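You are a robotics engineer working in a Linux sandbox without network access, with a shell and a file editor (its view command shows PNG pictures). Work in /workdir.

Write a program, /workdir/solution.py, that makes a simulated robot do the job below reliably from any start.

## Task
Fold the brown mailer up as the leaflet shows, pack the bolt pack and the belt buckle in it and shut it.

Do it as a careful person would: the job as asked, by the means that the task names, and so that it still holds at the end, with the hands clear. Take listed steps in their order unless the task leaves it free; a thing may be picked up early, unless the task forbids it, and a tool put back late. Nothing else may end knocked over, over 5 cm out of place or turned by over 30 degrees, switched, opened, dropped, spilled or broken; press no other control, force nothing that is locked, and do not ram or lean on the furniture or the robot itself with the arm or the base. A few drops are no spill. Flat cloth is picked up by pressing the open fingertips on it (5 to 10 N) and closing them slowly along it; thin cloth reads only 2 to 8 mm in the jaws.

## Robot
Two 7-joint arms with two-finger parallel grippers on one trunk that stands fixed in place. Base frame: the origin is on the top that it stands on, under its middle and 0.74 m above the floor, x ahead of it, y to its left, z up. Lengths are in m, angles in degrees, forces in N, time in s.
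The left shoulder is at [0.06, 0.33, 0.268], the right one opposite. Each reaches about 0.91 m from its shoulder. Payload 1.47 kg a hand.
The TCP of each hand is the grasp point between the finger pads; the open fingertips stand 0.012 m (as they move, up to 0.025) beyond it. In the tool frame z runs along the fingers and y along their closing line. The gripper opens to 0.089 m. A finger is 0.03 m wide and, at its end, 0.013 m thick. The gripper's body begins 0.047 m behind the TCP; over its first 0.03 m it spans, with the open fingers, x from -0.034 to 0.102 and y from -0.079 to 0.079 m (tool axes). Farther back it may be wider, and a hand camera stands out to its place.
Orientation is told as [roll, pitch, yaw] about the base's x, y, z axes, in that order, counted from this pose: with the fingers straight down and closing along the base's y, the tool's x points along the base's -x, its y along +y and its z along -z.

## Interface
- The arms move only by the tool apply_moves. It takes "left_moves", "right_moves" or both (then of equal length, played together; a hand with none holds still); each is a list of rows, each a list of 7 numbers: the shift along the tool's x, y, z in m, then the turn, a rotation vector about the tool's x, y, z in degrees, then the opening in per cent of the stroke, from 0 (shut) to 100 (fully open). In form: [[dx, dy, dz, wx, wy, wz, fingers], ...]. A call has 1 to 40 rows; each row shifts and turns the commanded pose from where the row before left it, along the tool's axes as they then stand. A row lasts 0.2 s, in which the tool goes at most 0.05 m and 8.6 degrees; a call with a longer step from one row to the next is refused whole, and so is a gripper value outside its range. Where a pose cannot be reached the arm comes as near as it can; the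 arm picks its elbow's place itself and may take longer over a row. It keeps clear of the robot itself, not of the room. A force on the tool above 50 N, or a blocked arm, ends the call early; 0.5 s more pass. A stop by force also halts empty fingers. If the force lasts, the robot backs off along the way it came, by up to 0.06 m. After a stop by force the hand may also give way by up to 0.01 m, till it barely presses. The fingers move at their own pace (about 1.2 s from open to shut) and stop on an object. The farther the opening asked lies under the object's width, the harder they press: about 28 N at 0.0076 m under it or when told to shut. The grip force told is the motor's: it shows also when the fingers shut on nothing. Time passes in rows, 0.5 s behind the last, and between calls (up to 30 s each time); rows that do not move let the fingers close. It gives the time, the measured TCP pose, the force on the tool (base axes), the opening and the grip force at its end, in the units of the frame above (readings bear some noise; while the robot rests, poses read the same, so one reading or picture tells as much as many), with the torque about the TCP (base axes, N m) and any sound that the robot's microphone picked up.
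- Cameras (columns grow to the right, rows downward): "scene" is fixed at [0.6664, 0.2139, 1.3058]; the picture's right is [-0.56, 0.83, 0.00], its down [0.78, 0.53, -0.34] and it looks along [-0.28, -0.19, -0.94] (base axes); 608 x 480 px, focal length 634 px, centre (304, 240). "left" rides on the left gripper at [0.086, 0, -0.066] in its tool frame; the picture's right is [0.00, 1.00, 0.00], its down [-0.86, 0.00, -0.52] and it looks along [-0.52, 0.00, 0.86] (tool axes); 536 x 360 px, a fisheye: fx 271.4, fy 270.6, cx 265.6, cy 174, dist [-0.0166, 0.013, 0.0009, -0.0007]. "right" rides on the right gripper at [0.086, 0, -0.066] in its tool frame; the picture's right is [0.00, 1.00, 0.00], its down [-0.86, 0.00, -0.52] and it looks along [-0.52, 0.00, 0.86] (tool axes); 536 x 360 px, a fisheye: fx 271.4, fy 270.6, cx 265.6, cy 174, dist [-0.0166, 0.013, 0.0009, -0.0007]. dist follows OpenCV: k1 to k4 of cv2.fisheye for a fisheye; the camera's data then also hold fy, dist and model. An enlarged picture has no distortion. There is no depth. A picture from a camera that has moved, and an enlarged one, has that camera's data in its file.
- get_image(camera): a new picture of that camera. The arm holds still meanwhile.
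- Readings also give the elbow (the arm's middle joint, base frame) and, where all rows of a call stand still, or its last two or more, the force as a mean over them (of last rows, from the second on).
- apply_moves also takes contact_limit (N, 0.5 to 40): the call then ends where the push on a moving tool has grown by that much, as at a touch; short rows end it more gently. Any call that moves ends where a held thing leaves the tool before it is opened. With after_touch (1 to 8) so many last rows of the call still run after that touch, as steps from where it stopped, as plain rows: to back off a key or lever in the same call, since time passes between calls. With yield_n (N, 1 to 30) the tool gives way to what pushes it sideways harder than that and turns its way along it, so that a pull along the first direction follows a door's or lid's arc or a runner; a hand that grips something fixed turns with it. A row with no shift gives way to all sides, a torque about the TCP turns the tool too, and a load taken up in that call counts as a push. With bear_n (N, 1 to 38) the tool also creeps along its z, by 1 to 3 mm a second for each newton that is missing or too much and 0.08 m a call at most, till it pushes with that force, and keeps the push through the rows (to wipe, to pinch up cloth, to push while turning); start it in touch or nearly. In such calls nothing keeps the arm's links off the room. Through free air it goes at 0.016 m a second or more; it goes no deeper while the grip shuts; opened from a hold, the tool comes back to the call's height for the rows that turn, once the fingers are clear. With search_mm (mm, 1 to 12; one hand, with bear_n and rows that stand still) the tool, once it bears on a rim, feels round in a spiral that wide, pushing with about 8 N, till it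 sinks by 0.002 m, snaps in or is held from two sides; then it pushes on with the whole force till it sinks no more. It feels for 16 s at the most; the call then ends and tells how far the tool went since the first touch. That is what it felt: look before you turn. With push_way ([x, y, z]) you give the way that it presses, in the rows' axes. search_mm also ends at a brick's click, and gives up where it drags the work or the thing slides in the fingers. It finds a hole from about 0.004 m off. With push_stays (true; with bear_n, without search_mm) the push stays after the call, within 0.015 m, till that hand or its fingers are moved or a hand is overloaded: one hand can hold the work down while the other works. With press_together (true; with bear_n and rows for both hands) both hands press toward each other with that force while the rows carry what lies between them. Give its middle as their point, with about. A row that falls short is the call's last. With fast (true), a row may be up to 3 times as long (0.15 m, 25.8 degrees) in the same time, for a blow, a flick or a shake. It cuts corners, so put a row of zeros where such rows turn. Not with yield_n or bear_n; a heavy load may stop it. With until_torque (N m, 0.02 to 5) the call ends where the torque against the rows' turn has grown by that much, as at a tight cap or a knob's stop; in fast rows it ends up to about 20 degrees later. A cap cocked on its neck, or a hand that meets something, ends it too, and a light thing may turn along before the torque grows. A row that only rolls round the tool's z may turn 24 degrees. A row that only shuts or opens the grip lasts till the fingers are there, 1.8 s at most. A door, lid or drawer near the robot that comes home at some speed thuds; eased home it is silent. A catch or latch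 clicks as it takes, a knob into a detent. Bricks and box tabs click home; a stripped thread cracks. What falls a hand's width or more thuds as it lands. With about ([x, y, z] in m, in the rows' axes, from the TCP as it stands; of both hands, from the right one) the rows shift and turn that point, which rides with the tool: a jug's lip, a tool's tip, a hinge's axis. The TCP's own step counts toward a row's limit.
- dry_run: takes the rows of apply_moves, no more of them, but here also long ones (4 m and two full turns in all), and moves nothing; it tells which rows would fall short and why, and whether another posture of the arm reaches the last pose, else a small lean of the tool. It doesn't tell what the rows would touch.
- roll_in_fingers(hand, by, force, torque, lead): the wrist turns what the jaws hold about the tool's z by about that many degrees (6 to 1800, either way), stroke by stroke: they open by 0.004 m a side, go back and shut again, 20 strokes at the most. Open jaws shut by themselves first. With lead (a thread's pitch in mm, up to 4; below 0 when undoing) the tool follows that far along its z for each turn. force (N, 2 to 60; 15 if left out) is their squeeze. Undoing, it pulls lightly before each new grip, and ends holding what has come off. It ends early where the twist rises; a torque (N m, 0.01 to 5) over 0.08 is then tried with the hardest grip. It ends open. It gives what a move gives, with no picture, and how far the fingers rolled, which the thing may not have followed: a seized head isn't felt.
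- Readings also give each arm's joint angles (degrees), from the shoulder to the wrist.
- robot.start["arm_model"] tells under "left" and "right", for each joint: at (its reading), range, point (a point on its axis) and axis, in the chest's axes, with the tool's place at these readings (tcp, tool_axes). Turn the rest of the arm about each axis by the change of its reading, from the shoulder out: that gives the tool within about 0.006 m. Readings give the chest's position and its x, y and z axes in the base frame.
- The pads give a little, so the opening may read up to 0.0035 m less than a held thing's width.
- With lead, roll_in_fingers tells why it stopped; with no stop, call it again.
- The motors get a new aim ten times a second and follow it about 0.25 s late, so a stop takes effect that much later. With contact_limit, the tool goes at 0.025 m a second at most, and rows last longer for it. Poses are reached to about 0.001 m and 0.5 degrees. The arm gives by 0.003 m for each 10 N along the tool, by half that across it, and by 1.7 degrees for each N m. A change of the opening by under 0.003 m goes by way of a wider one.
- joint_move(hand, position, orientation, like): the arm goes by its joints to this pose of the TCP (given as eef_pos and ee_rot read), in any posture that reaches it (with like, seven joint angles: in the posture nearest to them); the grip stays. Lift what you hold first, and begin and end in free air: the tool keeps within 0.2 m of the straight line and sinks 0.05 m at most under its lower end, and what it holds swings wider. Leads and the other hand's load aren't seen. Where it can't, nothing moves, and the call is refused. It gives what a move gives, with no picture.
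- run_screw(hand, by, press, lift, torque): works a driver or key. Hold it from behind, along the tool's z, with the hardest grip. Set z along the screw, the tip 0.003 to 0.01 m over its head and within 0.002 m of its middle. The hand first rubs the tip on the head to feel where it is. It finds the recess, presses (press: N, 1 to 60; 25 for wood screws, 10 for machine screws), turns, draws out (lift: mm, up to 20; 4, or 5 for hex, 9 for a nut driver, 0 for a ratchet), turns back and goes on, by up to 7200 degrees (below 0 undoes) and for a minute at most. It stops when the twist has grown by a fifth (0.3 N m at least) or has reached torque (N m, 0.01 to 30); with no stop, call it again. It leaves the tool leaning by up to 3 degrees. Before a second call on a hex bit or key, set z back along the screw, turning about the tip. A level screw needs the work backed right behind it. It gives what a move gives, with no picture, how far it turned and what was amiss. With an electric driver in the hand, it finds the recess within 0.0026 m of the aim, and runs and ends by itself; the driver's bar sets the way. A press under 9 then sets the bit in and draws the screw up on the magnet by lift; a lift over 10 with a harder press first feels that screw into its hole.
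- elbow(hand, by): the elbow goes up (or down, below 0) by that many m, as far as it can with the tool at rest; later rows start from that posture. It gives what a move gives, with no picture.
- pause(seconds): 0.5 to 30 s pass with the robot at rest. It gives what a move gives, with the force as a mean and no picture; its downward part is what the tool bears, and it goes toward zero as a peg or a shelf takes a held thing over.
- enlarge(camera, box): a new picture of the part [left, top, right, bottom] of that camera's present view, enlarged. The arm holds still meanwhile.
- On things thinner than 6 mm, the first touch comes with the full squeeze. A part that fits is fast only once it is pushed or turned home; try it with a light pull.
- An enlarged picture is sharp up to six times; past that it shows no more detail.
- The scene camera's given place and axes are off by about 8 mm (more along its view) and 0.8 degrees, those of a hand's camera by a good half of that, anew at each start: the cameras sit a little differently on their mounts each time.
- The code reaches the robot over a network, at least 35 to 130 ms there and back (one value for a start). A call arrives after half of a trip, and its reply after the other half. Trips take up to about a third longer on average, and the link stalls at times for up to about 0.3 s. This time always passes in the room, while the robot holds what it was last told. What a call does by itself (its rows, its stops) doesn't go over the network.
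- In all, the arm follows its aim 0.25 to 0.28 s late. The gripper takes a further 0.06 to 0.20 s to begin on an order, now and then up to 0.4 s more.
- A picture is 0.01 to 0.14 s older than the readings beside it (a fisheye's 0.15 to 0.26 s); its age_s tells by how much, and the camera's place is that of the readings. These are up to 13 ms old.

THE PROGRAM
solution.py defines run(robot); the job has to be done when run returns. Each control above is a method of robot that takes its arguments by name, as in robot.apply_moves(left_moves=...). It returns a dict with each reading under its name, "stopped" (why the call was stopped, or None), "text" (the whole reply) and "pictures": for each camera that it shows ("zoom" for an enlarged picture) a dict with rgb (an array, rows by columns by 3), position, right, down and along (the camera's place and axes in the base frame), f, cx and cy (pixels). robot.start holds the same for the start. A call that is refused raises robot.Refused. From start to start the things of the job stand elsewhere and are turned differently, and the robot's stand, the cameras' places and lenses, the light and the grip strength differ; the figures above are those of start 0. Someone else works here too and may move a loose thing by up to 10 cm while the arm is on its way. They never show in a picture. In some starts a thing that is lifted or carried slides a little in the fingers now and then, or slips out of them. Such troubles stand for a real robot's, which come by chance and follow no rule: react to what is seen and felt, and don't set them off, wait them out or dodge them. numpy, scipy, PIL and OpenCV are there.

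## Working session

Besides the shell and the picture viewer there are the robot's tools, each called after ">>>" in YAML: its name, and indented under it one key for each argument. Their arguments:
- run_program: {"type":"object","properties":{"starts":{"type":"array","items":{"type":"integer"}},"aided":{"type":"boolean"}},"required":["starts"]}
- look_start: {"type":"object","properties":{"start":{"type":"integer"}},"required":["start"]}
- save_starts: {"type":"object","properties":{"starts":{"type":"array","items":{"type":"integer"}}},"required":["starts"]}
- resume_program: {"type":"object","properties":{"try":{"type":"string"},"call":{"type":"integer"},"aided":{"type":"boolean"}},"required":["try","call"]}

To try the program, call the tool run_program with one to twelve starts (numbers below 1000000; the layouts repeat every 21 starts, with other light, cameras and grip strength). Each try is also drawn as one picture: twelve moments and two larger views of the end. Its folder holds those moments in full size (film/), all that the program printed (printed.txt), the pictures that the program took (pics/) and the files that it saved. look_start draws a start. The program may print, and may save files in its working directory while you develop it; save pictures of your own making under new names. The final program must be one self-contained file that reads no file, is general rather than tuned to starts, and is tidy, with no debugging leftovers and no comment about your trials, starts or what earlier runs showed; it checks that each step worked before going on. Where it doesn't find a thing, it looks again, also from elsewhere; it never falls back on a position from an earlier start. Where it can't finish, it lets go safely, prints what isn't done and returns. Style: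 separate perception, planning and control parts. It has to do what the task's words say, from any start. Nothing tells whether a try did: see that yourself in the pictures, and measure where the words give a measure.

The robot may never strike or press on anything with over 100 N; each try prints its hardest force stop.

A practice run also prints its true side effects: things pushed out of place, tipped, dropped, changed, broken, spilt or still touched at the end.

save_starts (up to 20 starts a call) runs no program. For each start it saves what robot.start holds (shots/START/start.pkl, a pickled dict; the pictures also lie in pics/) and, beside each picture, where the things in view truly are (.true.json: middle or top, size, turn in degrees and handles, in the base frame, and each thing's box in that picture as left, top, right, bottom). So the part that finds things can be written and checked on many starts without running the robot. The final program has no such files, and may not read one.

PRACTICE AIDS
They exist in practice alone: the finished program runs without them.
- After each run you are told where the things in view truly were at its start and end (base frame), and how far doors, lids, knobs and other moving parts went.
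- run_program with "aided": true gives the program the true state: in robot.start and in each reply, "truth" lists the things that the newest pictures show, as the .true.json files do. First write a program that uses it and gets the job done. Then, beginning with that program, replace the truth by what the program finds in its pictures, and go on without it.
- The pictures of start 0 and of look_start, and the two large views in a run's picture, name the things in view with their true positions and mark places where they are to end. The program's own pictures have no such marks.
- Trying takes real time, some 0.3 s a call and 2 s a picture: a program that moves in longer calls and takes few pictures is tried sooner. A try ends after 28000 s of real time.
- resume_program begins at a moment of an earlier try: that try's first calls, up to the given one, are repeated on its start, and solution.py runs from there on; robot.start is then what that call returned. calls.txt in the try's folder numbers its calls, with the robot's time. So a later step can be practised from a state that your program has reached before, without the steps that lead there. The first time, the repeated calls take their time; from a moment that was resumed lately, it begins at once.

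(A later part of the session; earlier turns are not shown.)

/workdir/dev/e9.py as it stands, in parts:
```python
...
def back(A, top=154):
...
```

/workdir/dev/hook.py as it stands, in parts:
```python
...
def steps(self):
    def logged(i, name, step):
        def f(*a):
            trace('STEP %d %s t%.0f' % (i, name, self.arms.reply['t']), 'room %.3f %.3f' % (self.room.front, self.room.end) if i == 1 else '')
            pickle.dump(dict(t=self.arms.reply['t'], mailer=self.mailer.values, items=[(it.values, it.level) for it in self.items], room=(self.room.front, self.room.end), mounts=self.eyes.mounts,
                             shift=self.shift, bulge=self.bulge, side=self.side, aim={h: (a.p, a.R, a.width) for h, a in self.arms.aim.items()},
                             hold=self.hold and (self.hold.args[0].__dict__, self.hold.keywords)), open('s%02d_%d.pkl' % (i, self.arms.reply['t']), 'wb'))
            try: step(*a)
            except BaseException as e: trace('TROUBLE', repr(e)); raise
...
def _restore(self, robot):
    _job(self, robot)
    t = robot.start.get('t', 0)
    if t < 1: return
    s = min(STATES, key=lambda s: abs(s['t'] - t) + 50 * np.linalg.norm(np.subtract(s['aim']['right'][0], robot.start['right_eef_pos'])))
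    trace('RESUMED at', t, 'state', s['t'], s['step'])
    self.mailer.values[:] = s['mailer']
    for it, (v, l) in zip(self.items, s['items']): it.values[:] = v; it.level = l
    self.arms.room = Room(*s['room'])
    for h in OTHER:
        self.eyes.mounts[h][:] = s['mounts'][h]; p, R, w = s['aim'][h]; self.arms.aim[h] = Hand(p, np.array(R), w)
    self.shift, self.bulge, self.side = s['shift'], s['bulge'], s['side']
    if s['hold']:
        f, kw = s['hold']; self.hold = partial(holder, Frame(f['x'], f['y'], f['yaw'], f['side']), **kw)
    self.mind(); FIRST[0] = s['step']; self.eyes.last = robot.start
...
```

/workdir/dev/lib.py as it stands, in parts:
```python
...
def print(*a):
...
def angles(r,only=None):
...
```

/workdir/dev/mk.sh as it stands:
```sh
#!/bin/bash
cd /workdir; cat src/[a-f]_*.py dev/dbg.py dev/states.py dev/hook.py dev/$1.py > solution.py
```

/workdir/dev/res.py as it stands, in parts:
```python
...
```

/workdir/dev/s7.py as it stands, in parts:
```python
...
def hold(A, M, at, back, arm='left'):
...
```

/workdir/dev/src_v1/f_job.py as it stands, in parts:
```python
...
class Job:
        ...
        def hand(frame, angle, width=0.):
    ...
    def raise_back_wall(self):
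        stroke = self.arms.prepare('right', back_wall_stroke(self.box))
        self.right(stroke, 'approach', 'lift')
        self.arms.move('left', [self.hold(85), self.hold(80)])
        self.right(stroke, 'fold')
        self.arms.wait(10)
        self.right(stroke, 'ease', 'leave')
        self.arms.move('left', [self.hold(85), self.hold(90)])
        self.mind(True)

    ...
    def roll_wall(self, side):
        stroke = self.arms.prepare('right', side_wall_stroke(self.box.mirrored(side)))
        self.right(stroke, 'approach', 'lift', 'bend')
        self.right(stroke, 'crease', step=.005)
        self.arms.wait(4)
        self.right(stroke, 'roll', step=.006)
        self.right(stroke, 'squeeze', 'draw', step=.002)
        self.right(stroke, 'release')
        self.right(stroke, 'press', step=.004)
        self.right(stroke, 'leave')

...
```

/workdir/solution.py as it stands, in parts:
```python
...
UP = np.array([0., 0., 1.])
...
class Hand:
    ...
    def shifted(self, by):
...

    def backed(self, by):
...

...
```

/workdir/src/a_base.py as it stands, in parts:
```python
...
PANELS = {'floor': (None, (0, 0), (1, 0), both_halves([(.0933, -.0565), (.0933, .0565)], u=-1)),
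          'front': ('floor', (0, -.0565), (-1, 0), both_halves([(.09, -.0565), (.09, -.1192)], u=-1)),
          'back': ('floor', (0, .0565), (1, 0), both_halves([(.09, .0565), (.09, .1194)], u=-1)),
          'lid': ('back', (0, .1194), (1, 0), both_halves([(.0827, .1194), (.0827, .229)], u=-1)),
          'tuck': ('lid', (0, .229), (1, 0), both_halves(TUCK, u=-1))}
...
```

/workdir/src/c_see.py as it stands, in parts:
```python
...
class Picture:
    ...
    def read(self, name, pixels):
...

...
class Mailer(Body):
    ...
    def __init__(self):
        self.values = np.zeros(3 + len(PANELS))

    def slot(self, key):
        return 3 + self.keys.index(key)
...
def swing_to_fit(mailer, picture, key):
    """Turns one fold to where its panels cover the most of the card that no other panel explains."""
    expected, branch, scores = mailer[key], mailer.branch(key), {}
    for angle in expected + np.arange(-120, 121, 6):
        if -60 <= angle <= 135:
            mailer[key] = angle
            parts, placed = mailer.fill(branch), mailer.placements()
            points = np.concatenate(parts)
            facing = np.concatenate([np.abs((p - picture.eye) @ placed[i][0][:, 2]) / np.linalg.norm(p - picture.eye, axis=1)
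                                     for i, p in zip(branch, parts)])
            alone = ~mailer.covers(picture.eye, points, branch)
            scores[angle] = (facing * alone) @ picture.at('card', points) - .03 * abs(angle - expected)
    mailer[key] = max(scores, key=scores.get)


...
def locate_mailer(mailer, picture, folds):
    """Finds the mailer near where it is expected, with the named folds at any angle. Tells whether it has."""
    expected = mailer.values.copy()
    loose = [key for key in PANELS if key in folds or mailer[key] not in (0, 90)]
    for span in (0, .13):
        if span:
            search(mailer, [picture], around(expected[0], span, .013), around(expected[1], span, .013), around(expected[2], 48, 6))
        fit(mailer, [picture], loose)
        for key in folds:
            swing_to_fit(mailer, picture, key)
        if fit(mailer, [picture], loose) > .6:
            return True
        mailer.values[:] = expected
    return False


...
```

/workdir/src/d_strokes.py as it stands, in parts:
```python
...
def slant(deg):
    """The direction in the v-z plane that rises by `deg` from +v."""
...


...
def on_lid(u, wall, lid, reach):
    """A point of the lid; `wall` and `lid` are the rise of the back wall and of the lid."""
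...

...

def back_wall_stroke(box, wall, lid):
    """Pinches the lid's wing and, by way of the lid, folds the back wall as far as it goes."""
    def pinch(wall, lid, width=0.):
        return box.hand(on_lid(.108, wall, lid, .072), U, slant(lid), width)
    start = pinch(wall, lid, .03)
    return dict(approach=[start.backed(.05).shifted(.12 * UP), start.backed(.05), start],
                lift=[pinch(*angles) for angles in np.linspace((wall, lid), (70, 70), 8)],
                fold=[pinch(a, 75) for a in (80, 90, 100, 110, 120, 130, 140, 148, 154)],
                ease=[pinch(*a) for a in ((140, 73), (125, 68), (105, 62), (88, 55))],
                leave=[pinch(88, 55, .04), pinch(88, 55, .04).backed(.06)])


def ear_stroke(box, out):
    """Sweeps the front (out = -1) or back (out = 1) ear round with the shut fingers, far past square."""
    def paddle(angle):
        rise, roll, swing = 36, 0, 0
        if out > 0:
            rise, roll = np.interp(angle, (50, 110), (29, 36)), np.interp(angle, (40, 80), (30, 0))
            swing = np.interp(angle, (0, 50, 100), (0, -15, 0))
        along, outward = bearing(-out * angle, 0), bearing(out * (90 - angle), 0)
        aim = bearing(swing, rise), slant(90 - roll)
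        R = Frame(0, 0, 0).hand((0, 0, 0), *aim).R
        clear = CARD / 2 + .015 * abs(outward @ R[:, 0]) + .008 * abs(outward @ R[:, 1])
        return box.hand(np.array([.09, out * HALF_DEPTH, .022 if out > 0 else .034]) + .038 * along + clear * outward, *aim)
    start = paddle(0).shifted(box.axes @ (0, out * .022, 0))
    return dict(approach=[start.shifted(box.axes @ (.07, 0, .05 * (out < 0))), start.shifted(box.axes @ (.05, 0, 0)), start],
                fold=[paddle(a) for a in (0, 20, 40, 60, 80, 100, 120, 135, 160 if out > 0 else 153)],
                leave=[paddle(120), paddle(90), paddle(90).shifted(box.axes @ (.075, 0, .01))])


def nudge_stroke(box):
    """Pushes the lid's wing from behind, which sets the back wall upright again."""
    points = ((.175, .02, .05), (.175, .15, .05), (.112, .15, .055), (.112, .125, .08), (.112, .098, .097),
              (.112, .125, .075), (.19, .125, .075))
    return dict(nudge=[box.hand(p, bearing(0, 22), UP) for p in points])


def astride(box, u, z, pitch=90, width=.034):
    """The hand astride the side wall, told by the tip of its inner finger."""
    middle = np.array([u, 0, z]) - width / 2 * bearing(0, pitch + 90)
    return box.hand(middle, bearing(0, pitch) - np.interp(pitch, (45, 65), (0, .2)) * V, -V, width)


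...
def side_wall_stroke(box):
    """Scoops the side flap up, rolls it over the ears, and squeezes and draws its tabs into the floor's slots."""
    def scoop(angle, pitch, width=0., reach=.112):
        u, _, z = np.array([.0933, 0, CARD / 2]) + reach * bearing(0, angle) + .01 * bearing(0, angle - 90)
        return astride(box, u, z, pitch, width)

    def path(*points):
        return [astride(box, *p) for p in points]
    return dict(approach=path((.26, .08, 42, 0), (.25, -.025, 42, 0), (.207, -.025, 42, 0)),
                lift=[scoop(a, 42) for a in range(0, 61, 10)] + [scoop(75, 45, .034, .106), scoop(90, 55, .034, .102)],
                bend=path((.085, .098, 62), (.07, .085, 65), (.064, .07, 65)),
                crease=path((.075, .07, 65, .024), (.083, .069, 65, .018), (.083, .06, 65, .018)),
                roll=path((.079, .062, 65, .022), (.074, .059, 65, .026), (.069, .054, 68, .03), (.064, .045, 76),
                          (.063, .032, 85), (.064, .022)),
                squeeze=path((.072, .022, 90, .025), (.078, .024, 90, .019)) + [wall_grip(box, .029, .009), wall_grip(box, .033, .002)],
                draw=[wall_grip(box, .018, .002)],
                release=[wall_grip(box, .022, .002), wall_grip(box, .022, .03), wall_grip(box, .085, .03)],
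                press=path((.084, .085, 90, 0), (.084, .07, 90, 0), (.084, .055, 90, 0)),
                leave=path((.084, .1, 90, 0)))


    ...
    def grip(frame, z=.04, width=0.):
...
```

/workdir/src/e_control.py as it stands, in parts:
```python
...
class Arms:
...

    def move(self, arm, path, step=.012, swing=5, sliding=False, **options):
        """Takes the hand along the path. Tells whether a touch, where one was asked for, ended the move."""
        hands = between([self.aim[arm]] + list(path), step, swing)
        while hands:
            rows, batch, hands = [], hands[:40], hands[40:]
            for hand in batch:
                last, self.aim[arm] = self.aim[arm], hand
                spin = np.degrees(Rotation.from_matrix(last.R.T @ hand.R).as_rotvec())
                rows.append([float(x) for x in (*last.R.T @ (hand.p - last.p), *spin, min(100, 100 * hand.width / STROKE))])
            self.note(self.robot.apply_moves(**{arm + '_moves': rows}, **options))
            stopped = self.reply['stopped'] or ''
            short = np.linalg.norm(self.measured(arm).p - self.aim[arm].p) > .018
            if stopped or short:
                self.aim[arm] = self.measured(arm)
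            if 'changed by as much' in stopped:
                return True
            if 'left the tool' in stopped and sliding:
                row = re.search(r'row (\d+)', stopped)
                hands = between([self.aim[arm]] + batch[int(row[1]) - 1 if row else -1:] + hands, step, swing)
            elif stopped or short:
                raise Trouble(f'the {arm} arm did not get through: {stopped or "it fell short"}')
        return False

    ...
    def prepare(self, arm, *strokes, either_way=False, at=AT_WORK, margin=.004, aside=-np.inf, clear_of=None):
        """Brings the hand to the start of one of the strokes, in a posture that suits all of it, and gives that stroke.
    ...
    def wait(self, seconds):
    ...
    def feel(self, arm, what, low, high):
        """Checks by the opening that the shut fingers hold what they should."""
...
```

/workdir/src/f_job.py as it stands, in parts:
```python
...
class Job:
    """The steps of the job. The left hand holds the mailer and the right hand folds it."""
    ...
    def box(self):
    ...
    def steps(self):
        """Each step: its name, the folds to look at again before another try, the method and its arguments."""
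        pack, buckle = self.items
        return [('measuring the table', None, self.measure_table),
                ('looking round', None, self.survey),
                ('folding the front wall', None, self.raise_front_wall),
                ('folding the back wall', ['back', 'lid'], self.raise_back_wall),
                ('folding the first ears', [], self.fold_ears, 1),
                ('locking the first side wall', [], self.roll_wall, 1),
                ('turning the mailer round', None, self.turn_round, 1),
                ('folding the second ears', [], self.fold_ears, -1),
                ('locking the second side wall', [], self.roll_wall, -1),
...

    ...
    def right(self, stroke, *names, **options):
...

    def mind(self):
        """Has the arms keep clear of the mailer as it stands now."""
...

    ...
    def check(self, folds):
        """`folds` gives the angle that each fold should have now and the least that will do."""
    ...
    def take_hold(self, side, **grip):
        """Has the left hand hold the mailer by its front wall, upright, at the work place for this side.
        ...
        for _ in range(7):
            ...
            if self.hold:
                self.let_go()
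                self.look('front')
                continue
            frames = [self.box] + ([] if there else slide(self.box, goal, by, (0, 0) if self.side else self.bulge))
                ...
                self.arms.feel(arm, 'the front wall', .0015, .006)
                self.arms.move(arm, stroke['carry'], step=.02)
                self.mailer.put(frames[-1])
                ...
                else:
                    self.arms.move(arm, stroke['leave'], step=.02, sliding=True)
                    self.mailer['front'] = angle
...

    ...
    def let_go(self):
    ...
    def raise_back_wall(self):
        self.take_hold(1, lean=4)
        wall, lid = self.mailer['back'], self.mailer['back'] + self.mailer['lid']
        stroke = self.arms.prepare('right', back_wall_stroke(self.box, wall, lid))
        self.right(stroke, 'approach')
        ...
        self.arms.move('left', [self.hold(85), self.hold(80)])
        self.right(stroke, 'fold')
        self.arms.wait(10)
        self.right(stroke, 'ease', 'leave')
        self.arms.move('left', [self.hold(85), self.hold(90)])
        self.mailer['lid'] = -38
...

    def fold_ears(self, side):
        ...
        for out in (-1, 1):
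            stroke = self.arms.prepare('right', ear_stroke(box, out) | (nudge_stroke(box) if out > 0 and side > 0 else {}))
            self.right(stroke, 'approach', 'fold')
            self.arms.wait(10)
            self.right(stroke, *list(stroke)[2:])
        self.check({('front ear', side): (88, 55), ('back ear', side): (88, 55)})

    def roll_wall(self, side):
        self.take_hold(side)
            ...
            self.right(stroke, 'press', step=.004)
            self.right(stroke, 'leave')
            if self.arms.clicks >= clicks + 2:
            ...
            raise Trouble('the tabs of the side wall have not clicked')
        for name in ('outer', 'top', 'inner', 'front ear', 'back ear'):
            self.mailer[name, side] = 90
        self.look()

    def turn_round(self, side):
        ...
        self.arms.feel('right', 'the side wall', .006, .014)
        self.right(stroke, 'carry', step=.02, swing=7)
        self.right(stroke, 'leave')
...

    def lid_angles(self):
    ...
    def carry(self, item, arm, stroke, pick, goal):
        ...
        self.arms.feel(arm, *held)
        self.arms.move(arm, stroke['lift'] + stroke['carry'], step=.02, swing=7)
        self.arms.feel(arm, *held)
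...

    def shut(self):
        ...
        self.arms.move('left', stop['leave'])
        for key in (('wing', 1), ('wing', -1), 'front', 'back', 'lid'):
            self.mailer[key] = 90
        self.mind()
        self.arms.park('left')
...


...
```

```bash
cd /workdir; cp -r src dev/src_v3; python - <<'E'
import re
p='src/d_strokes.py'; s=open(p).read()
a=s.index('def back_wall_stroke'); b=s.index('def ear_stroke')
s=s[:a]+'''def lid_stroke(box, start, **ways):
    """Pinches the lid's wing and leads the back wall and the lid from `start` through these pairs of their angles."""
    def pinch(angles, width=0.):
        return box.hand(on_lid(.108, *angles, .072), U, slant(angles[1]), width)
    first, last = pinch(start, .04), pinch(ways['ease'][-1], .04)
    return dict(approach=[first.backed(.05).shifted(.08 * UP), first.backed(.05), first],
                **{name: [pinch(angles) for angles in way] for name, way in ways.items()}, leave=[last, last.backed(.06)])


def back_wall_stroke(box, wall, lid):
    """Folds the back wall as far as it goes, by way of the lid."""
    return lid_stroke(box, (wall, lid), lift=np.linspace((wall, lid), (70, 70), 8),
                      fold=[(a, 75) for a in (80, 90, 100, 110, 120, 130, 140, 148, 154)],
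                      ease=[(140, 73), (125, 68), (105, 62), (88, 55)])


def lid_tilt_stroke(box, wall, lid, upright):
    """Sets the back wall and the lid upright, or lays the lid back. The lid's crease springs back by about 28 degrees."""
    end, past = ((90, 88), (90, 118)) if upright else ((wall, wall - 38), (wall, wall - 66))
    return lid_stroke(box, (wall, lid), fold=np.linspace((wall, lid), past, 9), ease=np.linspace(past, end, 4))


'''+s[b:]
a=s.index('def nudge_stroke'); b=s.index('def astride')
s=s[:a]+s[b:]
s=s.replace('''[scoop(75, 45, .034, .106), scoop(90, 55, .034, .102)],
                bend=path((.085, .098, 62), (.07, .085, 65), (.064, .07, 65)),
                crease=path((.075, .07, 65, .024), (.083, .069, 65, .018), (.083, .06, 65, .018)),''','''[scoop(75, 45, .034, .1), scoop(90, 55, .034, .082)],
                bend=path((.092, .079, 62), (.083, .073, 65, .028)),
                crease=path((.079, .066, 65, .022), (.081, .059, 65, .018)),''')
open(p,'w').write(s)

p='src/e_control.py'; s=open(p).read()
s=s.replace('''swing=5, sliding=False, **options):
        """Takes the hand along the path. Tells whether a touch, where one was asked for, ended the move."""''','''swing=5, carrying=False, **options):
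        """Takes the hand along the path. Tells whether a touch, where one was asked for, ended the move.

        Card may slide out of the fingers, unless the hand is carrying."""''')
s=s.replace("in stopped and sliding:","in stopped and not carrying:").replace(", sliding=True","")
open(p,'w').write(s)

p='src/f_job.py'; s=open(p).read()
s=s.replace(", sliding=True","")
s=s.replace("self.arms.move(arm, stroke['carry'], step=.02)","self.arms.move(arm, stroke['carry'], step=.02, carrying=True)")
s=s.replace("self.right(stroke, 'carry', step=.02, swing=7)","self.right(stroke, 'carry', step=.02, swing=7, carrying=True)")
s=s.replace("stroke['lift'] + stroke['carry'], step=.02, swing=7)","stroke['lift'] + stroke['carry'], step=.02, swing=7, carrying=True)")
s=s.replace('''                ('locking the first side wall', [], self.roll_wall, 1),
''','''                ('setting the back wall upright', ['back', 'lid'], self.tilt_lid, True),
                ('locking the first side wall', [], self.roll_wall, 1),
                ('laying the lid back', ['lid'], self.tilt_lid, False),
''')
s=s.replace('''ear_stroke(box, out) | (nudge_stroke(box) if out > 0 and side > 0 else {}))''','ear_stroke(box, out))')
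s=s.replace("self.right(stroke, *list(stroke)[2:])","self.right(stroke, 'leave')")
s=s.replace('''    def roll_wall(self, side):''','''    def tilt_lid(self, upright):
        """A lid that leans back draws the back wall with it, whose ear then stands too high for the first side wall."""
        self.take_hold(1)
        stroke = self.arms.prepare('right', lid_tilt_stroke(self.box, *self.lid_angles(), upright))
        self.pinch(stroke, 'the wing')
        self.right(stroke, 'fold', 'ease', 'leave')
        self.check({'back': (85, 79), 'lid': (0, -20) if upright else (-38, -90)})

    def roll_wall(self, side):''')
s=s.replace('''    def mind(self):''','''    def pinch(self, stroke, what):
        """Goes the stroke's approach and shuts the right hand on a single layer of card."""
        self.right(stroke, 'approach')
        self.arms.grip('right', 0)
        self.arms.feel('right', what, .0015, .006)

    def mind(self):''')
s,n=re.subn(r"( +)self.right\(stroke, 'approach'\)\n +self.arms.grip\('right', 0\)\n +self.arms.feel\('right', ('the [a-z ]+'), .0015, .006\)", r"\1self.pinch(stroke, \2)", s); print(n)
s=s.replace('''        wall, lid = self.mailer['back'], self.mailer['back'] + self.mailer['lid']
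        stroke = self.arms.prepare('right', back_wall_stroke(self.box, wall, lid))''','''        stroke = self.arms.prepare('right', back_wall_stroke(self.box, *self.lid_angles()))''')
s=s.replace("""self.right(stroke, 'approach', 'lift', 'bend')
        self.right(stroke, 'crease', step=.005)""","""self.right(stroke, 'approach', 'lift')
        self.right(stroke, 'bend', 'crease', step=.004)""")
s=s.replace('''            self.arms.move('left', [hold(86), hold(86, .04), hold(86, .04).backed(.08)], step=.02)
''','''            rest = 86 if self.mailer['inner', 1] else 68
            self.arms.move('left', [hold(rest), hold(rest, .04), hold(rest, .04).backed(.08)], step=.02)
            self.mailer['front'] = rest
''')
s=s.replace("""        self.let_go()
        self.mailer['front'] = 86
""","        self.let_go()\n")
open(p,'w').write(s)

p='src/c_see.py'; s=open(p).read()
s=s.replace("if -60 <= angle <= 135:","if (-70 if key == 'lid' else -6) <= angle <= 135:")
open(p,'w').write(s)
E
cat > dev/e1.py <<'E'
STOP[0] = 8
E
dev/mk.sh e1; python -c "import ast;ast.parse(open('solution.py').read())"; cat dev/t19.py
```

```text
4
# kinematic dry run of the whole job on saved starts
exec(open("/workdir/dev/off.py").read()); exec(open("/workdir/dev/fake.py").read()); import time,io,contextlib
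from multiprocessing import Pool
def one(s):
    global table_edge,fit,search,locate_mailer,locate_item,best_postures
    R=Fake(s,physics=False); r=start(s); T={n:truth(r,n) for n in('brown mailer','bolt pack','belt buckle')}; buf=io.StringIO(); seen=set(); t0=time.time(); low={}
    for n in T:
        if T[n] is None: T[n]={'centre':[.2,.38 if 'buck' in n else -.25],'yaw':30}
    def put(b,n):
        if n not in seen: b.put(Frame(*T[n]['centre'][:2],T[n]['yaw'])); seen.add(n)
        return True
    table_edge=lambda p,a,o:CORNER[s%21][a]; fit=lambda *a,**k:1; search=lambda m,*a:put(m,'brown mailer'); locate_mailer=lambda *a:True; locate_item=lambda it,*a:put(it,it.name)
    Eyes.picture=lambda e,a:None; Arms.feel=lambda *a:None; Arms.opening=lambda a,h:max(.003,a.reply[h+'_gripper_width']) if a.reply[h+'_gripper_width']<.03 else .03
    _am=R.apply_moves
    def am(**k):
        o=_am(**k); o['text']='heard: click, click'
        if k.get('contact_limit')==2.: o['stopped']='changed by as much'
        return o
    R.apply_moves=am
    def prep(a,arm,*st,**k):
        who=sys._getframe(1).f_code.co_name
        q0=a.joints(arm); t1=time.time()
        try: o=_prep(a,arm,*st,**k)
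        except NoWay:
            print('-'+who[:6]+arm[0]+'%.0f'%(time.time()-t1),end=' ')
            if who=='park': print(np.round(q0))
            if who not in('pictures','prepare_past','drag','park'): why(a.room,arm,sum(st[0].values(),[]),a.joints(arm),a.joints(OTHER[arm]))
            raise
        c=comfort(a.room,arm,follow(arm,a.joints(arm),sum(o.values(),[]))[0],a.joints(OTHER[arm]),k.get('at',AT_WORK))[0]
        if os.environ.get('V') and arm[0] in os.environ['V']: print('\n',who,arm[0],np.round(q0),'->',np.round(a.joints(arm)),'%.0f %.1fs'%(1000*c,time.time()-t1),end='')
        if c<.015: print('%s:%s=%.0f'%(who,arm[0],1000*c),end=' ')
        if who=='prepare_past': f=sys._getframe(2).f_locals; print('PICK',arm[0],f['lean'],f['way'],'box' if f['packed'] else 'spot',end=' ')
        if who=='drag': print('drag',sys._getframe(1).f_locals['u'],end=' ')
        if who=='take_hold' and not low: low[1]=1; print('shift',sys._getframe(1).f_locals['self'].shift,sys._getframe(1).f_locals['self'].bulge,end=' ')
        return o
    Arms.prepare=prep
    with contextlib.redirect_stdout(buf): run(R)
    return '%d t=%.0f cpu=%.0f gap=%.3f '%(s,R.t,time.time()-t0,R.mingap)+buf.getvalue().strip()[:3000 if os.environ.get('V') else 700]
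if __name__=='__main__':
    for o in Pool(2,maxtasksperchild=1).imap(one,eval(sys.argv[1])): print(o,flush=True)
```

```bash
cd /workdir; export OMP_NUM_THREADS=1 OPENBLAS_NUM_THREADS=1; python dev/res.py 044_start0:5; dev/mk.sh e1; time python dev/t19.py "[3,0]"
```

```text
044_start0 step 5 t 255.6 call 115
3 t=877 cpu=141 gap=-0.002 drag -0.125 shift 0 (0.06, -0.02)   !! kin left [ True] -0.002 [  63.    4.   25.  132.  -28.   56. -134.]
take_hold:l=11 PICK r 0 1 box -preparr2 PICK r 35 1 spot PICK r 0 1 spot PICK r 0 1 spot PICK r 0 1 spot PICK r 0 1 spot PICK r 0 1 spot Trouble in packing the belt buckle: the belt buckle does not come to lie in the mailer
PICK r 0 1 spot PICK r 0 1 spot PICK r 0 1 spot PICK r 0 1 spot PICK r 0 1 spot PICK r 0 1 spot Trouble in packing the belt buckle: the belt buckle does not come to lie in the mailer
PICK r 0 1 spot PICK r 0 1 spot PICK r 0 1 spot PICK r 0 1 spot PICK r 0 1 spot PICK r 0 1 spot Trouble in packing the belt buckle: the belt buckle does not come to lie in the mailer
Not
0 t=874 cpu=141 gap=0.020 drag -0.125 shift 0.02 (0.06, -0.02) PICK l 0 1 box PICK r 0 1 spot PICK r 0 1 spot PICK r 0 1 spot PICK r 0 1 spot PICK r 0 1 spot PICK r 0 1 spot Trouble in packing the belt buckle: the belt buckle does not come to lie in the mailer
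PICK r 0 1 spot PICK r 0 1 spot PICK r 0 1 spot PICK r 0 1 spot PICK r 0 1 spot PICK r 0 1 spot Trouble in packing the belt buckle: the belt buckle does not come to lie in the mailer
PICK r 0 1 spot PICK r 0 1 spot PICK r 0 1 spot PICK r 0 1 spot PICK r 0 1 spot PICK r 0 1 spot Trouble in packing the belt buckle: the belt buckle does not come to lie in the mailer
Not done: packing the belt buckle, folding the second wing, shutting the lid.
real	2m21.870s
user	4m24.440s
sys	0m15.732s
```

>>> resume_program:
  try: "044_start3"
  call: 149
  aided: true

```text
start 3: the program ran to its end; ended at 410 s after 44 calls; force stops 0; side effects: kit box front is still touched; picture: runs/045_start3/film.png
truly, at the start (base frame, m): brown mailer middle [0.167, -0.101, 0.002], turned 119.0 degrees; bolt pack middle [0.244, -0.44, 0.009], turned -138.0 degrees; brown mailer inside top [0.163, -0.103, 0.003], turned 119.0 degrees; belt buckle middle [0.114, 0.23, 0.011], turned 22.0 degrees; push rivet middle [0.01, -0.677, 0.017], turned -90.0 degrees; heater key middle [0.085, -0.685, 0.014], turned 78.0 degrees; push rivet middle [0.01, -0.633, 0.017], turned -90.0 degrees; switch slider middle [0.155, -0.685, 0.017], turned 90.0 degrees; fan key middle [0.085, -0.627, 0.014], turned 74.0 degrees; rivet block middle [0.01, -0.655, 0.009], turned 90.0 degrees; switch slider middle [0.155, -0.627, 0.017], turned 96.0 degrees; memory key middle [0.23, -0.685, 0.014], turned 90.0 degrees; relay middle [0.085, -0.57, 0.008], turned 90.0 degrees; circuit board middle [0.0, -0.9, 0.021], turned 90.0 degrees; switch slider middle [0.155, -0.569, 0.017], turned 102.0 degrees; memory key middle [0.23, -0.627, 0.014], turned 86.0 degrees
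truly, at the end (base frame, m): brown mailer middle [0.266, -0.064, 0.002], turned -60.0 degrees; bolt pack middle [0.244, -0.44, 0.009], turned -138.0 degrees; brown mailer inside top [0.27, -0.062, 0.003], turned -60.0 degrees; belt buckle middle [0.114, 0.23, 0.011], turned 22.0 degrees; brown mailer front wall middle [0.217, -0.093, 0.033], turned to 89.6 degrees (shut 90.0, open 0.0); brown mailer left front ear middle [0.16, 0.007, 0.032], turned to 0.0 degrees (shut 90.0, open 0.0); brown mailer left outer wall middle [0.204, 0.044, 0.002], turned to 0.7 degrees (shut 90.0, open 0.0); brown mailer back wall middle [0.318, -0.035, 0.033], turned to 84.8 degrees (shut 90.0, open 0.0); brown mailer left wall top middle [0.187, 0.074, 0.002], turned to 0.4 degrees (shut 90.0, open 0.0); brown mailer left back ear middle [0.265, 0.067, 0.031], turned to -11.6 degrees (shut 90.0, open 0.0); brown mailer right wall top middle [0.311, -0.143, 0.064], turned to 93.7 degrees (shut 90.0, open 0.0); brown mailer left inner wall middle [0.17, 0.104, 0.003], turned to 0.2 degrees (shut 90.0, open 0.0); brown mailer right outer wall middle [0.313, -0.146, 0.033], turned to 89.6 degrees (shut 90.0, open 0.0); brown mailer right lid wing middle [0.4, -0.109, 0.11], turned to 0.2 degrees (shut 90.0, open 0.0); brown mailer left lid wing middle [0.295, 0.073, 0.11], turned to 0.2 degrees (shut 90.0, open 0.0); brown mailer lid middle [0.347, -0.018, 0.11], turned to -29.1 degrees (shut 90.0, open 0.0)
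truly, parts that move: brown mailer left front ear turns from 90 (shut) to 0 (open) degrees: -0 at the start, -0 to 0.1 on the way, 0 at the end; brown mailer front wall turns from 90 (shut) to 0 (open) degrees: 0 at the start, -5 to 129.9 on the way, 89.6 at the end; brown mailer left inner wall turns from 90 (shut) to 0 (open) degrees: 0 at the start, 0 to 0.3 on the way, 0.2 at the end; brown mailer left wall top turns from 90 (shut) to 0 (open) degrees: 0 at the start, -0.1 to 0.5 on the way, 0.4 at the end; brown mailer left outer wall turns from 90 (shut) to 0 (open) degrees: -0 at the start, -1.3 to 0.8 on the way, 0.7 at the end; brown mailer right front ear turns from 90 (shut) to 0 (open) degrees: -0 at the start, -0.2 to 154 on the way, 89.5 at the end; brown mailer right outer wall turns from 90 (shut) to 0 (open) degrees: -0 at the start, -0 to 90.6 on the way, 89.6 at the end; brown mailer right wall top turns from 90 (shut) to 0 (open) degrees: 0 at the start, 0 to 98.8 on the way, 93.7 at the end
The mailer is folded, packed and shut.
```

>>> resume_program:
  try: "044_start0"
  call: 115
  aided: true

```text
start 0: the program ran to its end; ended at 347 s after 45 calls; force stops 0; side effects: kit box front is still touched; picture: runs/046_start0/film.png
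truly, at the start (base frame, m): brown mailer middle [0.248, 0.014, 0.002], turned 83.0 degrees; bolt pack middle [0.282, -0.283, 0.009], turned -139.0 degrees; brown mailer inside top [0.244, 0.014, 0.003], turned 83.0 degrees; belt buckle middle [0.248, 0.325, 0.011], turned 23.0 degrees; brown mailer left front ear middle [0.32, -0.111, 0.002], turned to -0.0 degrees (shut 90.0, open 0.0); brown mailer front wall middle [0.335, 0.003, 0.002], turned to 0.0 degrees (shut 90.0, open 0.0); brown mailer right front ear middle [0.347, 0.118, 0.002], turned to -0.0 degrees (shut 90.0, open 0.0); brown mailer right inner wall middle [0.27, 0.207, 0.002], turned to 0.0 degrees (shut 90.0, open 0.0); brown mailer left wall top middle [0.229, -0.145, 0.002], turned to 0.0 degrees (shut 90.0, open 0.0); brown mailer left outer wall middle [0.233, -0.11, 0.002], turned to -0.0 degrees (shut 90.0, open 0.0); brown mailer left inner wall middle [0.225, -0.179, 0.002], turned to 0.0 degrees (shut 90.0, open 0.0); brown mailer right wall top middle [0.266, 0.172, 0.002], turned to 0.0 degrees (shut 90.0, open 0.0); brown mailer right outer wall middle [0.262, 0.138, 0.002], turned to -0.0 degrees (shut 90.0, open 0.0); brown mailer right back ear middle [0.175, 0.138, 0.002], turned to 0.0 degrees (shut 90.0, open 0.0); brown mailer left back ear middle [0.148, -0.09, 0.002], turned to 0.0 degrees (shut 90.0, open 0.0); brown mailer back wall middle [0.16, 0.024, 0.002], turned to -0.0 degrees (shut 90.0, open 0.0)
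truly, at the end (base frame, m): brown mailer middle [0.295, -0.047, 0.002], turned -61.0 degrees; bolt pack middle [0.282, -0.283, 0.009], turned -139.0 degrees; brown mailer inside top [0.299, -0.045, 0.003], turned -61.0 degrees; belt buckle middle [0.248, 0.325, 0.011], turned 23.0 degrees; brown mailer front wall middle [0.246, -0.074, 0.033], turned to 89.9 degrees (shut 90.0, open 0.0); brown mailer left front ear middle [0.191, 0.027, 0.032], turned to 0.0 degrees (shut 90.0, open 0.0); brown mailer left outer wall middle [0.235, 0.063, 0.002], turned to 0.7 degrees (shut 90.0, open 0.0); brown mailer left wall top middle [0.219, 0.094, 0.002], turned to 0.2 degrees (shut 90.0, open 0.0); brown mailer back wall middle [0.348, -0.018, 0.033], turned to 84.5 degrees (shut 90.0, open 0.0); brown mailer left back ear middle [0.296, 0.084, 0.031], turned to -9.6 degrees (shut 90.0, open 0.0); brown mailer right front ear middle [0.311, -0.141, 0.032], turned to 89.5 degrees (shut 90.0, open 0.0); brown mailer right inner wall middle [0.337, -0.122, 0.033], turned to 87.3 degrees (shut 90.0, open 0.0); brown mailer right wall top middle [0.339, -0.126, 0.064], turned to 92.0 degrees (shut 90.0, open 0.0); brown mailer left inner wall middle [0.202, 0.124, 0.003], turned to -0.0 degrees (shut 90.0, open 0.0); brown mailer right outer wall middle [0.34, -0.129, 0.033], turned to 89.5 degrees (shut 90.0, open 0.0); brown mailer right lid wing middle [0.429, -0.093, 0.109], turned to -0.5 degrees (shut 90.0, open 0.0)
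truly, parts that move: brown mailer left front ear turns from 90 (shut) to 0 (open) degrees: -0 at the start, -0 to 0.1 on the way, 0 at the end; brown mailer front wall turns from 90 (shut) to 0 (open) degrees: 0 at the start, -7.2 to 130.4 on the way, 89.9 at the end; brown mailer right front ear turns from 90 (shut) to 0 (open) degrees: -0 at the start, -0 to 154.6 on the way, 89.5 at the end; brown mailer right inner wall turns from 90 (shut) to 0 (open) degrees: 0 at the start, 0 to 110.1 on the way, 87.3 at the end; brown mailer left wall top turns from 90 (shut) to 0 (open) degrees: 0 at the start, 0 to 0.3 on the way, 0.2 at the end; brown mailer left outer wall turns from 90 (shut) to 0 (open) degrees: -0 at the start, -0.1 to 0.8 on the way, 0.7 at the end; brown mailer left inner wall turns from 90 (shut) to 0 (open) degrees: 0 at the start, 0 to 0 on the way, -0 at the end; brown mailer right wall top turns from 90 (shut) to 0 (open) degrees: 0 at the start, 0 to 98.4 on the way, 92 at the end
The mailer is folded, packed and shut.
```

```bash
cd /workdir; for s in 045_start3 046_start0; do echo == $s; cat runs/$s/log.txt | grep -v "prepare\|fit p" | cut -c1-170 ; done
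```

```text
== 045_start3
RESUMED at 318.4 state 319.6 5
STEP 5 setting the back wall upright t318 
  t325 r pinch<tilt_lid approach F[-1  0  0] w0.0398 M0.266,-0.065,-60  
  t327 r pinch<tilt_lid  F[-1  1  1] w0.0028 M0.266,-0.065,-60 bw=77 l=-36 
  t331 r tilt_lid<f fold F[0 0 0] w0.0033 M0.267,-0.064,-60 bw=92 l=26 
  t333 r tilt_lid<f ease F[0 0 1] w0.0033 M0.266,-0.065,-60 bw=89 
  t336 r tilt_lid<f leave F[-1  0  0] w0.0404 M0.266,-0.065,-60 bw=86 l=-1 
 SEEN p02 [  0.2645  -0.0642 -60.2173] err [-1.5  0.8 -0.2] fw=91/90 bw=82/82 l=-1/-1 rfe=88/92 rbe=89/? lbe=0/-12 
STEP 6 locking the first side wall t343 
  t354 r roll_wall<f approach F[-1  0  0] w0.0000 M0.266,-0.065,-60 row=4 rwt=2 
  t359 r roll_wall<f lift F[ 1 -1  0] w0.0337 M0.266,-0.064,-60 rbe=89 riw=4 row=89 rwt=4 
  t361 r roll_wall<f bend F[ 2 -3  5] w0.0281 M0.266,-0.064,-60 rbe=91 rfe=95 riw=10 row=91 rwt=45 
  t362 r roll_wall<f crease F[ 0 -5 18] w0.0184 M0.266,-0.064,-60 bw=83 rbe=95 rwt=87 
  t370 r roll_wall<f roll F[-2  1  0] w0.0342 M0.266,-0.065,-60 bw=86 rbe=90 rfe=92 riw=53 rwt=99 
  t372 r roll_wall<f squeeze F[ 2 -2 -5] w0.0096 M0.266,-0.065,-60 tilt2 rfe=90 riw=110 rwt=70 
    heard: click, click
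  t374 r roll_wall<f draw F[ 0 -4  9] w0.0096 M0.266,-0.064,-60 riw=100 rwt=80 
  t377 r roll_wall<f release F[ 0  0 -1] w0.0295 M0.266,-0.064,-60  
  t380 r roll_wall<f press F[-9 -4 27] w0.0002 M0.267,-0.064,-60 riw=86 rwt=95 
  t381 r roll_wall<f leave F[-1  0  1] w0.0002 M0.266,-0.064,-60  
 SEEN p03 [  0.2651  -0.0632 -60.6639] err [-0.9  1.8 -0.7] fw=90/90 bw=85/86 l=-1/-1 rfe=90/90 rbe=90/? row=90/? rwt=90/94 riw=90/86 lbe=0/-12 
STEP 7 laying the lid back t385 
  t396 r pinch<tilt_lid approach F[-1  1  0] w0.0396 M0.266,-0.064,-60  
  t397 r pinch<tilt_lid  F[1 1 0] w0.0032 M0.266,-0.065,-60  
  t401 r tilt_lid<f fold F[0 0 2] w0.0032 M0.266,-0.065,-61 l=-65 
  t403 r tilt_lid<f ease F[-2  0  0] w0.0032 M0.266,-0.065,-60 l=-37 
  t406 r tilt_lid<f leave F[ 1 -1  0] w0.0401 M0.266,-0.064,-60  
 SEEN p04 [  0.2638  -0.0645 -59.4653] err [-2.2 -0.5  0.5] fw=91/90 bw=79/85 l=-25/? rfe=90/90 rbe=90/? row=90/90 rwt=90/94 riw=90/86 lbe=0/-12 
== 046_start0
RESUMED at 251.6 state 255.6 5
STEP 5 setting the back wall upright t252 
  t259 r pinch<tilt_lid approach F[-1  1  0] w0.0399 M0.295,-0.047,-61  
  t260 r pinch<tilt_lid  F[0 0 0] w0.0032 M0.295,-0.047,-61 bw=82 
  t264 r tilt_lid<f fold F[-2  1  3] w0.0026 M0.296,-0.046,-61 bw=92 l=26 
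  t266 r tilt_lid<f ease F[1 0 0] w0.0032 M0.295,-0.047,-61 bw=89 
  t269 r tilt_lid<f leave F[0 0 1] w0.0399 M0.296,-0.047,-61 bw=84 
 SEEN p02 [  0.2949  -0.0463 -61.2896] err [-0.1  0.7 -0.3] fw=91/90 bw=82/83 l=-0/-0 rfe=88/92 rbe=89/? lbe=0/-10 
STEP 6 locking the first side wall t277 
  t290 r roll_wall<f approach F[0 0 1] w0.0000 M0.295,-0.047,-61 row=4 rwt=2 
  t294 r roll_wall<f lift F[1 0 0] w0.0338 M0.295,-0.046,-61 rbe=89 riw=4 row=88 rwt=4 
  t296 r roll_wall<f bend F[ 2 -3  4] w0.0279 M0.295,-0.046,-61 rbe=91 riw=10 row=90 rwt=44 
  t298 r roll_wall<f crease F[-4 -5 22] w0.0191 M0.295,-0.046,-61 riw=14 rwt=84 
  t306 r roll_wall<f roll F[-1  1 -1] w0.0340 M0.296,-0.047,-61 bw=86 riw=53 rwt=98 
  t308 r roll_wall<f squeeze F[ 2 -2 -5] w0.0096 M0.295,-0.048,-61 tilt2 rfe=90 riw=110 rwt=70 
  t310 r roll_wall<f draw F[-6 -9 22] w0.0096 M0.296,-0.046,-61 riw=106 rwt=75 
  t313 r roll_wall<f release F[0 0 1] w0.0303 M0.295,-0.047,-61 riw=101 rwt=79 
    heard: click, click
  t315 r roll_wall<f press F[-8 -1 27] w0.0000 M0.296,-0.046,-61 riw=87 rwt=93 
  t317 r roll_wall<f leave F[ 0 -1  0] w0.0000 M0.295,-0.047,-61  
 SEEN p03 [  0.2948  -0.0453 -61.4906] err [-1.2  1.7 -0.5] fw=91/90 bw=85/85 l=-1/-0 rfe=90/90 rbe=90/? row=90/? rwt=90/92 riw=90/87 lbe=0/-10 
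STEP 7 laying the lid back t321 
  t333 r pinch<tilt_lid approach F[-1 -1  1] w0.0399 M0.296,-0.047,-61  
  t334 r pinch<tilt_lid  F[2 0 0] w0.0031 M0.295,-0.047,-61  
  t338 r tilt_lid<f fold F[1 0 3] w0.0031 M0.295,-0.047,-62 l=-66 
  t340 r tilt_lid<f ease F[1 0 1] w0.0027 M0.295,-0.047,-62 l=-38 
  t343 r tilt_lid<f leave F[1 0 0] w0.0397 M0.295,-0.047,-61  
 SEEN p04 [  0.2951  -0.0456 -61.577 ] err [ 0.1  1.4 -0.6] fw=91/90 bw=85/84 l=-30/? rfe=90/90 rbe=90/? row=90/90 rwt=90/92 riw=90/87 lbe=0/-10 
```

```bash
cd /workdir; python - <<'E'
p='src/c_see.py'; s=open(p).read()
s=s.replace('''        self.values = np.zeros(3 + len(PANELS))

''','''        self.values, self.fixed = np.zeros(3 + len(PANELS)), set()

    def fix(self, angles):
        """Notes folds that are locked at these angles."""
        self.fixed |= set(angles)
        for key, angle in angles.items():
            self[key] = angle

''')
s=s.replace("if key in folds or mailer[key] not in (0, 90)]","if key in folds or mailer[key] and key not in mailer.fixed]")
open(p,'w').write(s)
p='src/f_job.py'; s=open(p).read()
s=s.replace('''        for name in ('outer', 'top', 'inner', 'front ear', 'back ear'):
            self.mailer[name, side] = 90
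''','''        self.mailer.fix({(name, side): 90 for name in ('outer', 'top', 'inner', 'front ear', 'back ear')} | {'front': 90, 'back': 85})
''')
s=s.replace('''        self.right(stroke, 'fold', 'ease', 'leave')
        self.check({'back': (85, 79), 'lid': (0, -20) if upright else (-38, -90)})''','''        self.right(stroke, 'fold')
        self.arms.wait(.5 if upright else 8)
        self.right(stroke, 'ease', 'leave')
        self.check({'back': (84, 78), 'lid': (0, -20)} if upright else {'lid': (-38, -90)})''')
s=s.replace('''            rest = 86 if self.mailer['inner', 1] else 68
''','''            rest = 88 if self.mailer.fixed else 68
''')
s=s.replace('''        for key in (('wing', 1), ('wing', -1), 'front', 'back', 'lid'):
            self.mailer[key] = 90
''','''        self.mailer.fix({('wing', 1): 90, ('wing', -1): 90, 'back': 89})
        self.mailer['lid'] = 90
''')
open(p,'w').write(s)
p='dev/hook.py'; s=open(p).read()
s=s.replace("mailer=self.mailer.values, items","fixed=[self.mailer.keys.index(k) for k in self.mailer.fixed], mailer=self.mailer.values, items")
s=s.replace("    self.mailer.values[:] = s['mailer']\n","    self.mailer.values[:] = s['mailer']; self.mailer.fixed = {self.mailer.keys[i] for i in s['fixed']} if 'fixed' in s else {k for k in PANELS if self.mailer[k] == 90 and k != 'front'}\n")
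open(p,'w').write(s)
E
cat > dev/e2.py <<'E'
STOP[0] = 7
Job.tilt_lid = lambda *a: None
E
dev/mk.sh e2; cat dev/t38.py; cat dev/off.py | head -40
```

```text
# packing dry run with given or random item places
exec(open("/workdir/dev/t37.py").read().split("if __name__")[0]); import io,contextlib
def one(a):
    global locate_item
    (xe,ye),shift,P,B=a; job=setup(xe,ye,shift,14 if ye>.5 else 0); t0=time.time(); buf=io.StringIO()
    for it,v in zip(job.items,(P,B)): it.put(Frame(*v))
    R=job.arms.robot; R.q={'left':np.array([-10,17,60,128,0,80,0.]),'right':np.array([10,-17,-12,128,-4,68,0.])} if 0 else R.q
    locate_item=lambda it,*a:True; Eyes.picture=lambda e,a:None; Arms.feel=lambda *a:None; Job.look=lambda *a:None; Eyes.find_item=lambda *a:None
    def prep(a,arm,*st,**k):
        who=sys._getframe(1).f_code.co_name
        try: o=_prep(a,arm,*st,**k)
        except NoWay:
            print('-'+who[:4]+arm[0],end=' '); raise
        if who=='prepare_past': f=sys._getframe(2).f_locals; print('[%s %d %d %s %.0f]'%(arm[0],f['lean'],f['way'],'box' if f['packed'] else np.round(f['group'][0].origin[:2],2),1000*f['margin']),end=' ')
        return o
    Arms.prepare=prep
    with contextlib.redirect_stdout(buf):
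        try:
            job.arms.room=Room(.37,.54 if ye>.5 else .49); job.mind(); job.arms.park('right'); job.arms.prepare('left',dict(a=[Frame(0,0,0).hand((.4,.1,.4),UP,U,.08)]),either_way=True,at=()); job.arms.room=Room(xe,ye); job.mind(); job.arms.park('left')
            for it,u in zip(job.items,(.03,-.031)): job.pack(it,u); it.level=CARD; print('|',end=' ')
        except Trouble as e: print('FAIL',e)
    return '%s %.2f P%s B%s cpu%.0f '%((xe,ye),shift,np.round(P,2),np.round(B,2),time.time()-t0)+buf.getvalue().strip()[:300]
if __name__=='__main__':
    cases=[]
    for s in eval(sys.argv[1]):
        if s<42:
            r=start(s); g=lambda n:(lambda t:(*t['centre'][:2],t['yaw']) if t else (.2,.38,30))(truth(r,n)); cases.append((CORNER[s%21],0,g('bolt pack'),g('belt buckle')))
        else:
            rng=np.random.default_rng(s); xe,ye=CORNER[rng.integers(21)]
            while 1:
                P=rng.uniform((.08,-.45,0),(xe-.05,-.17,360)); B=rng.uniform((.04,.17,0),(xe-.05,ye-.06,360))
                if np.hypot(P[0]-.06,P[1]+.33)>.11 and np.hypot(B[0]-.06,B[1]-.33)>.11 and box_gap(work_place(Room(xe,ye),1,0).from_base((*P[:2],0)),(-.1,-.06,-1),(.1,.06,1))>.045: break
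            cases.append(((xe,ye),0,P,B))
    for s,o in zip(eval(sys.argv[1]),Pool(2,maxtasksperchild=1).imap(one,cases)): print(s,o,flush=True)
# offline helpers
import sys,pickle,json,glob,os
os.chdir('/tmp')
for f in sorted(glob.glob('/workdir/src/[a-f]_*.py'))+['/workdir/dev/dbg.py']: exec(compile(open(f).read(),f,'exec'))
trace=print
CORNER={0:(.37,.49),1:(.32,.39),3:(.32,.39),6:(.32,.39),5:(.37,.39),10:(.37,.39),**{k:(.37,.44) for k in(2,4,7,8,18)},**{k:(.37,.49) for k in(13,15,16)},**{k:(.37,.54) for k in(9,11,12,14,17,19,20)}}
def start(s):
    r=pickle.load(open(f'/workdir/shots/{s}/start.pkl','rb')); T={}
    for f in glob.glob(f'/workdir/shots/{s}/pics/*.true.json')+glob.glob(f'/workdir/shots/{(s+21)%42}/pics/*.true.json'):
        for t in json.load(open(f))['things']: T.setdefault(t['name'],t)
    r['truth']=list(T.values()); return r
def why(room,arm,path,now,other):
    b=best_postures(room,arm,[path],now,other,AT_WORK)
    if not b:
        seeds=np.random.default_rng(0).uniform(JOINT_LOW,JOINT_HIGH,(100,7))
        print('unreachable at',[i for i,h in enumerate(path) if not solve(arm,h,seeds,40)[1].any()],'of',len(path)); return
    for c,p,q in b[:1]:
        T=follow(arm,q,path)[0][:,0]; C=spheres(arm,T); out={}
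        for i,box in enumerate(room.fixed): out['fix%d'%i]=np.where(LINK>=2,box_gap(C,*box)-RADIUS,1)
        near=(LINK>=3)&(LINK<7); out['table']=np.where(near,box_gap(C,*room.table)-RADIUS,1)
        out['handtable']=np.where((LINK==7)&~FINGER,box_gap(C,(-1,-2,-.04),(room.front,room.end,-.008))-RADIUS,1)
        for i,(n,ax,o,box) in enumerate(room.work): out['work%d'%i]=np.where(near,box_gap((C-o)@ax,*box)-RADIUS,1)
        d=lambda a,ra,b,rb:(np.linalg.norm(a[:,:,None]-b[:,None],axis=-1)-ra[:,None]-rb).min(2)
        out['self']=np.where(LINK>=5,d(C,RADIUS,C[:,LINK<=2],RADIUS[LINK<=2]),1); m=(LINK==3)|(LINK==4); out['self2']=np.where(LINK==7,d(C,RADIUS,C[:,m],RADIUS[m]),1)
        if other is not None: out['other']=np.where(LINK>=2,d(C,RADIUS,spheres(OTHER[arm],other),RADIUS),1)
        print('  why %.3f'%c,np.round(T[0]),np.round(T[-1]),'J6min %.0f J4 %.0f-%.0f lim %.0f'%(np.abs(T[:,5]).min(),T[:,3].min(),T[:,3].max(),np.minimum(T-JOINT_LOW,JOINT_HIGH-T).min()),' '.join('%s=%.3f@%d/%d:s%d'%(k,v.min(),v.min(1).argmin(),len(T),v.min(0).argmin()-len(LINK_SPHERES)) for k,v in out.items() if v.min()<.025))
WHY=False
_prep=Arms.prepare
def prep(s,arm,path,*a,**k):
    try: return _prep(s,arm,path,*a,**k)
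    except Trouble:
        if WHY: why(s.room,arm,sum(path.values(),[]),s.joints(arm),s.joints(OTHER[arm]))
        raise
Arms.prepare=prep
```

>>> resume_program:
  try: "044_start3"
  call: 149
  aided: true

```text
start 3: the program ran to its end; ended at 419 s after 53 calls; force stops 1, the hardest at 56 N; side effects: none; picture: runs/047_start3/film.png
truly, at the start (base frame, m): brown mailer middle [0.167, -0.101, 0.002], turned 119.0 degrees; bolt pack middle [0.244, -0.44, 0.009], turned -138.0 degrees; brown mailer inside top [0.163, -0.103, 0.003], turned 119.0 degrees; belt buckle middle [0.114, 0.23, 0.011], turned 22.0 degrees; push rivet middle [0.01, -0.677, 0.017], turned -90.0 degrees; heater key middle [0.085, -0.685, 0.014], turned 78.0 degrees; push rivet middle [0.01, -0.633, 0.017], turned -90.0 degrees; switch slider middle [0.155, -0.685, 0.017], turned 90.0 degrees; fan key middle [0.085, -0.627, 0.014], turned 74.0 degrees; rivet block middle [0.01, -0.655, 0.009], turned 90.0 degrees; switch slider middle [0.155, -0.627, 0.017], turned 96.0 degrees; memory key middle [0.23, -0.685, 0.014], turned 90.0 degrees; relay middle [0.085, -0.57, 0.008], turned 90.0 degrees; circuit board middle [0.0, -0.9, 0.021], turned 90.0 degrees; switch slider middle [0.155, -0.569, 0.017], turned 102.0 degrees; memory key middle [0.23, -0.627, 0.014], turned 86.0 degrees
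truly, at the end (base frame, m): brown mailer middle [0.74, -0.228, -0.651], turned -173.0 degrees; bolt pack middle [0.244, -0.44, 0.009], turned -138.0 degrees; brown mailer inside top [0.74, -0.224, -0.651], turned -173.0 degrees; belt buckle middle [0.114, 0.23, 0.011], turned 22.0 degrees; mailer leaflet middle [-0.231, -0.082, 0.133], turned 87.0 degrees
truly, parts that move: brown mailer front wall turns from 90 (shut) to 0 (open) degrees: 89.7 at the start, 65.3 to 91.5 on the way, 65.3 at the end; brown mailer left front ear turns from 90 (shut) to 0 (open) degrees: 0.1 at the start, 0.1 to 0.1 on the way, 0.1 at the end; brown mailer left outer wall turns from 90 (shut) to 0 (open) degrees: 0.1 at the start, 0.1 to 0.7 on the way, 0.5 at the end; brown mailer left wall top turns from 90 (shut) to 0 (open) degrees: 0.5 at the start, 0.4 to 0.5 on the way, 0.4 at the end; brown mailer back wall turns from 90 (shut) to 0 (open) degrees: 76.2 at the start, 74 to 76.2 on the way, 74 at the end; brown mailer left back ear turns from 90 (shut) to 0 (open) degrees: -11.7 at the start, -11.7 to -11.7 on the way, -11.7 at the end; brown mailer right front ear turns from 90 (shut) to 0 (open) degrees: 91.5 at the start, 91.5 to 103.9 on the way, 91.5 at the end; brown mailer left inner wall turns from 90 (shut) to 0 (open) degrees: 0.3 at the start, 0.2 to 0.3 on the way, 0.2 at the end
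Trouble in locking the first side wall: the right arm did not get through: stopped in row 10 (right hand): the force on the tool passed its limit at 56 N (the readings are from after the stop); the commanded pose is now the measured one
Trouble in locking the first side wall: the left arm did not get through: it fell short
the left arm did not get through: it fell short
the left hand has not got the front wall
Trouble in locking the first side wall: the mailer is not found
Not done: locking the first side wall.
```

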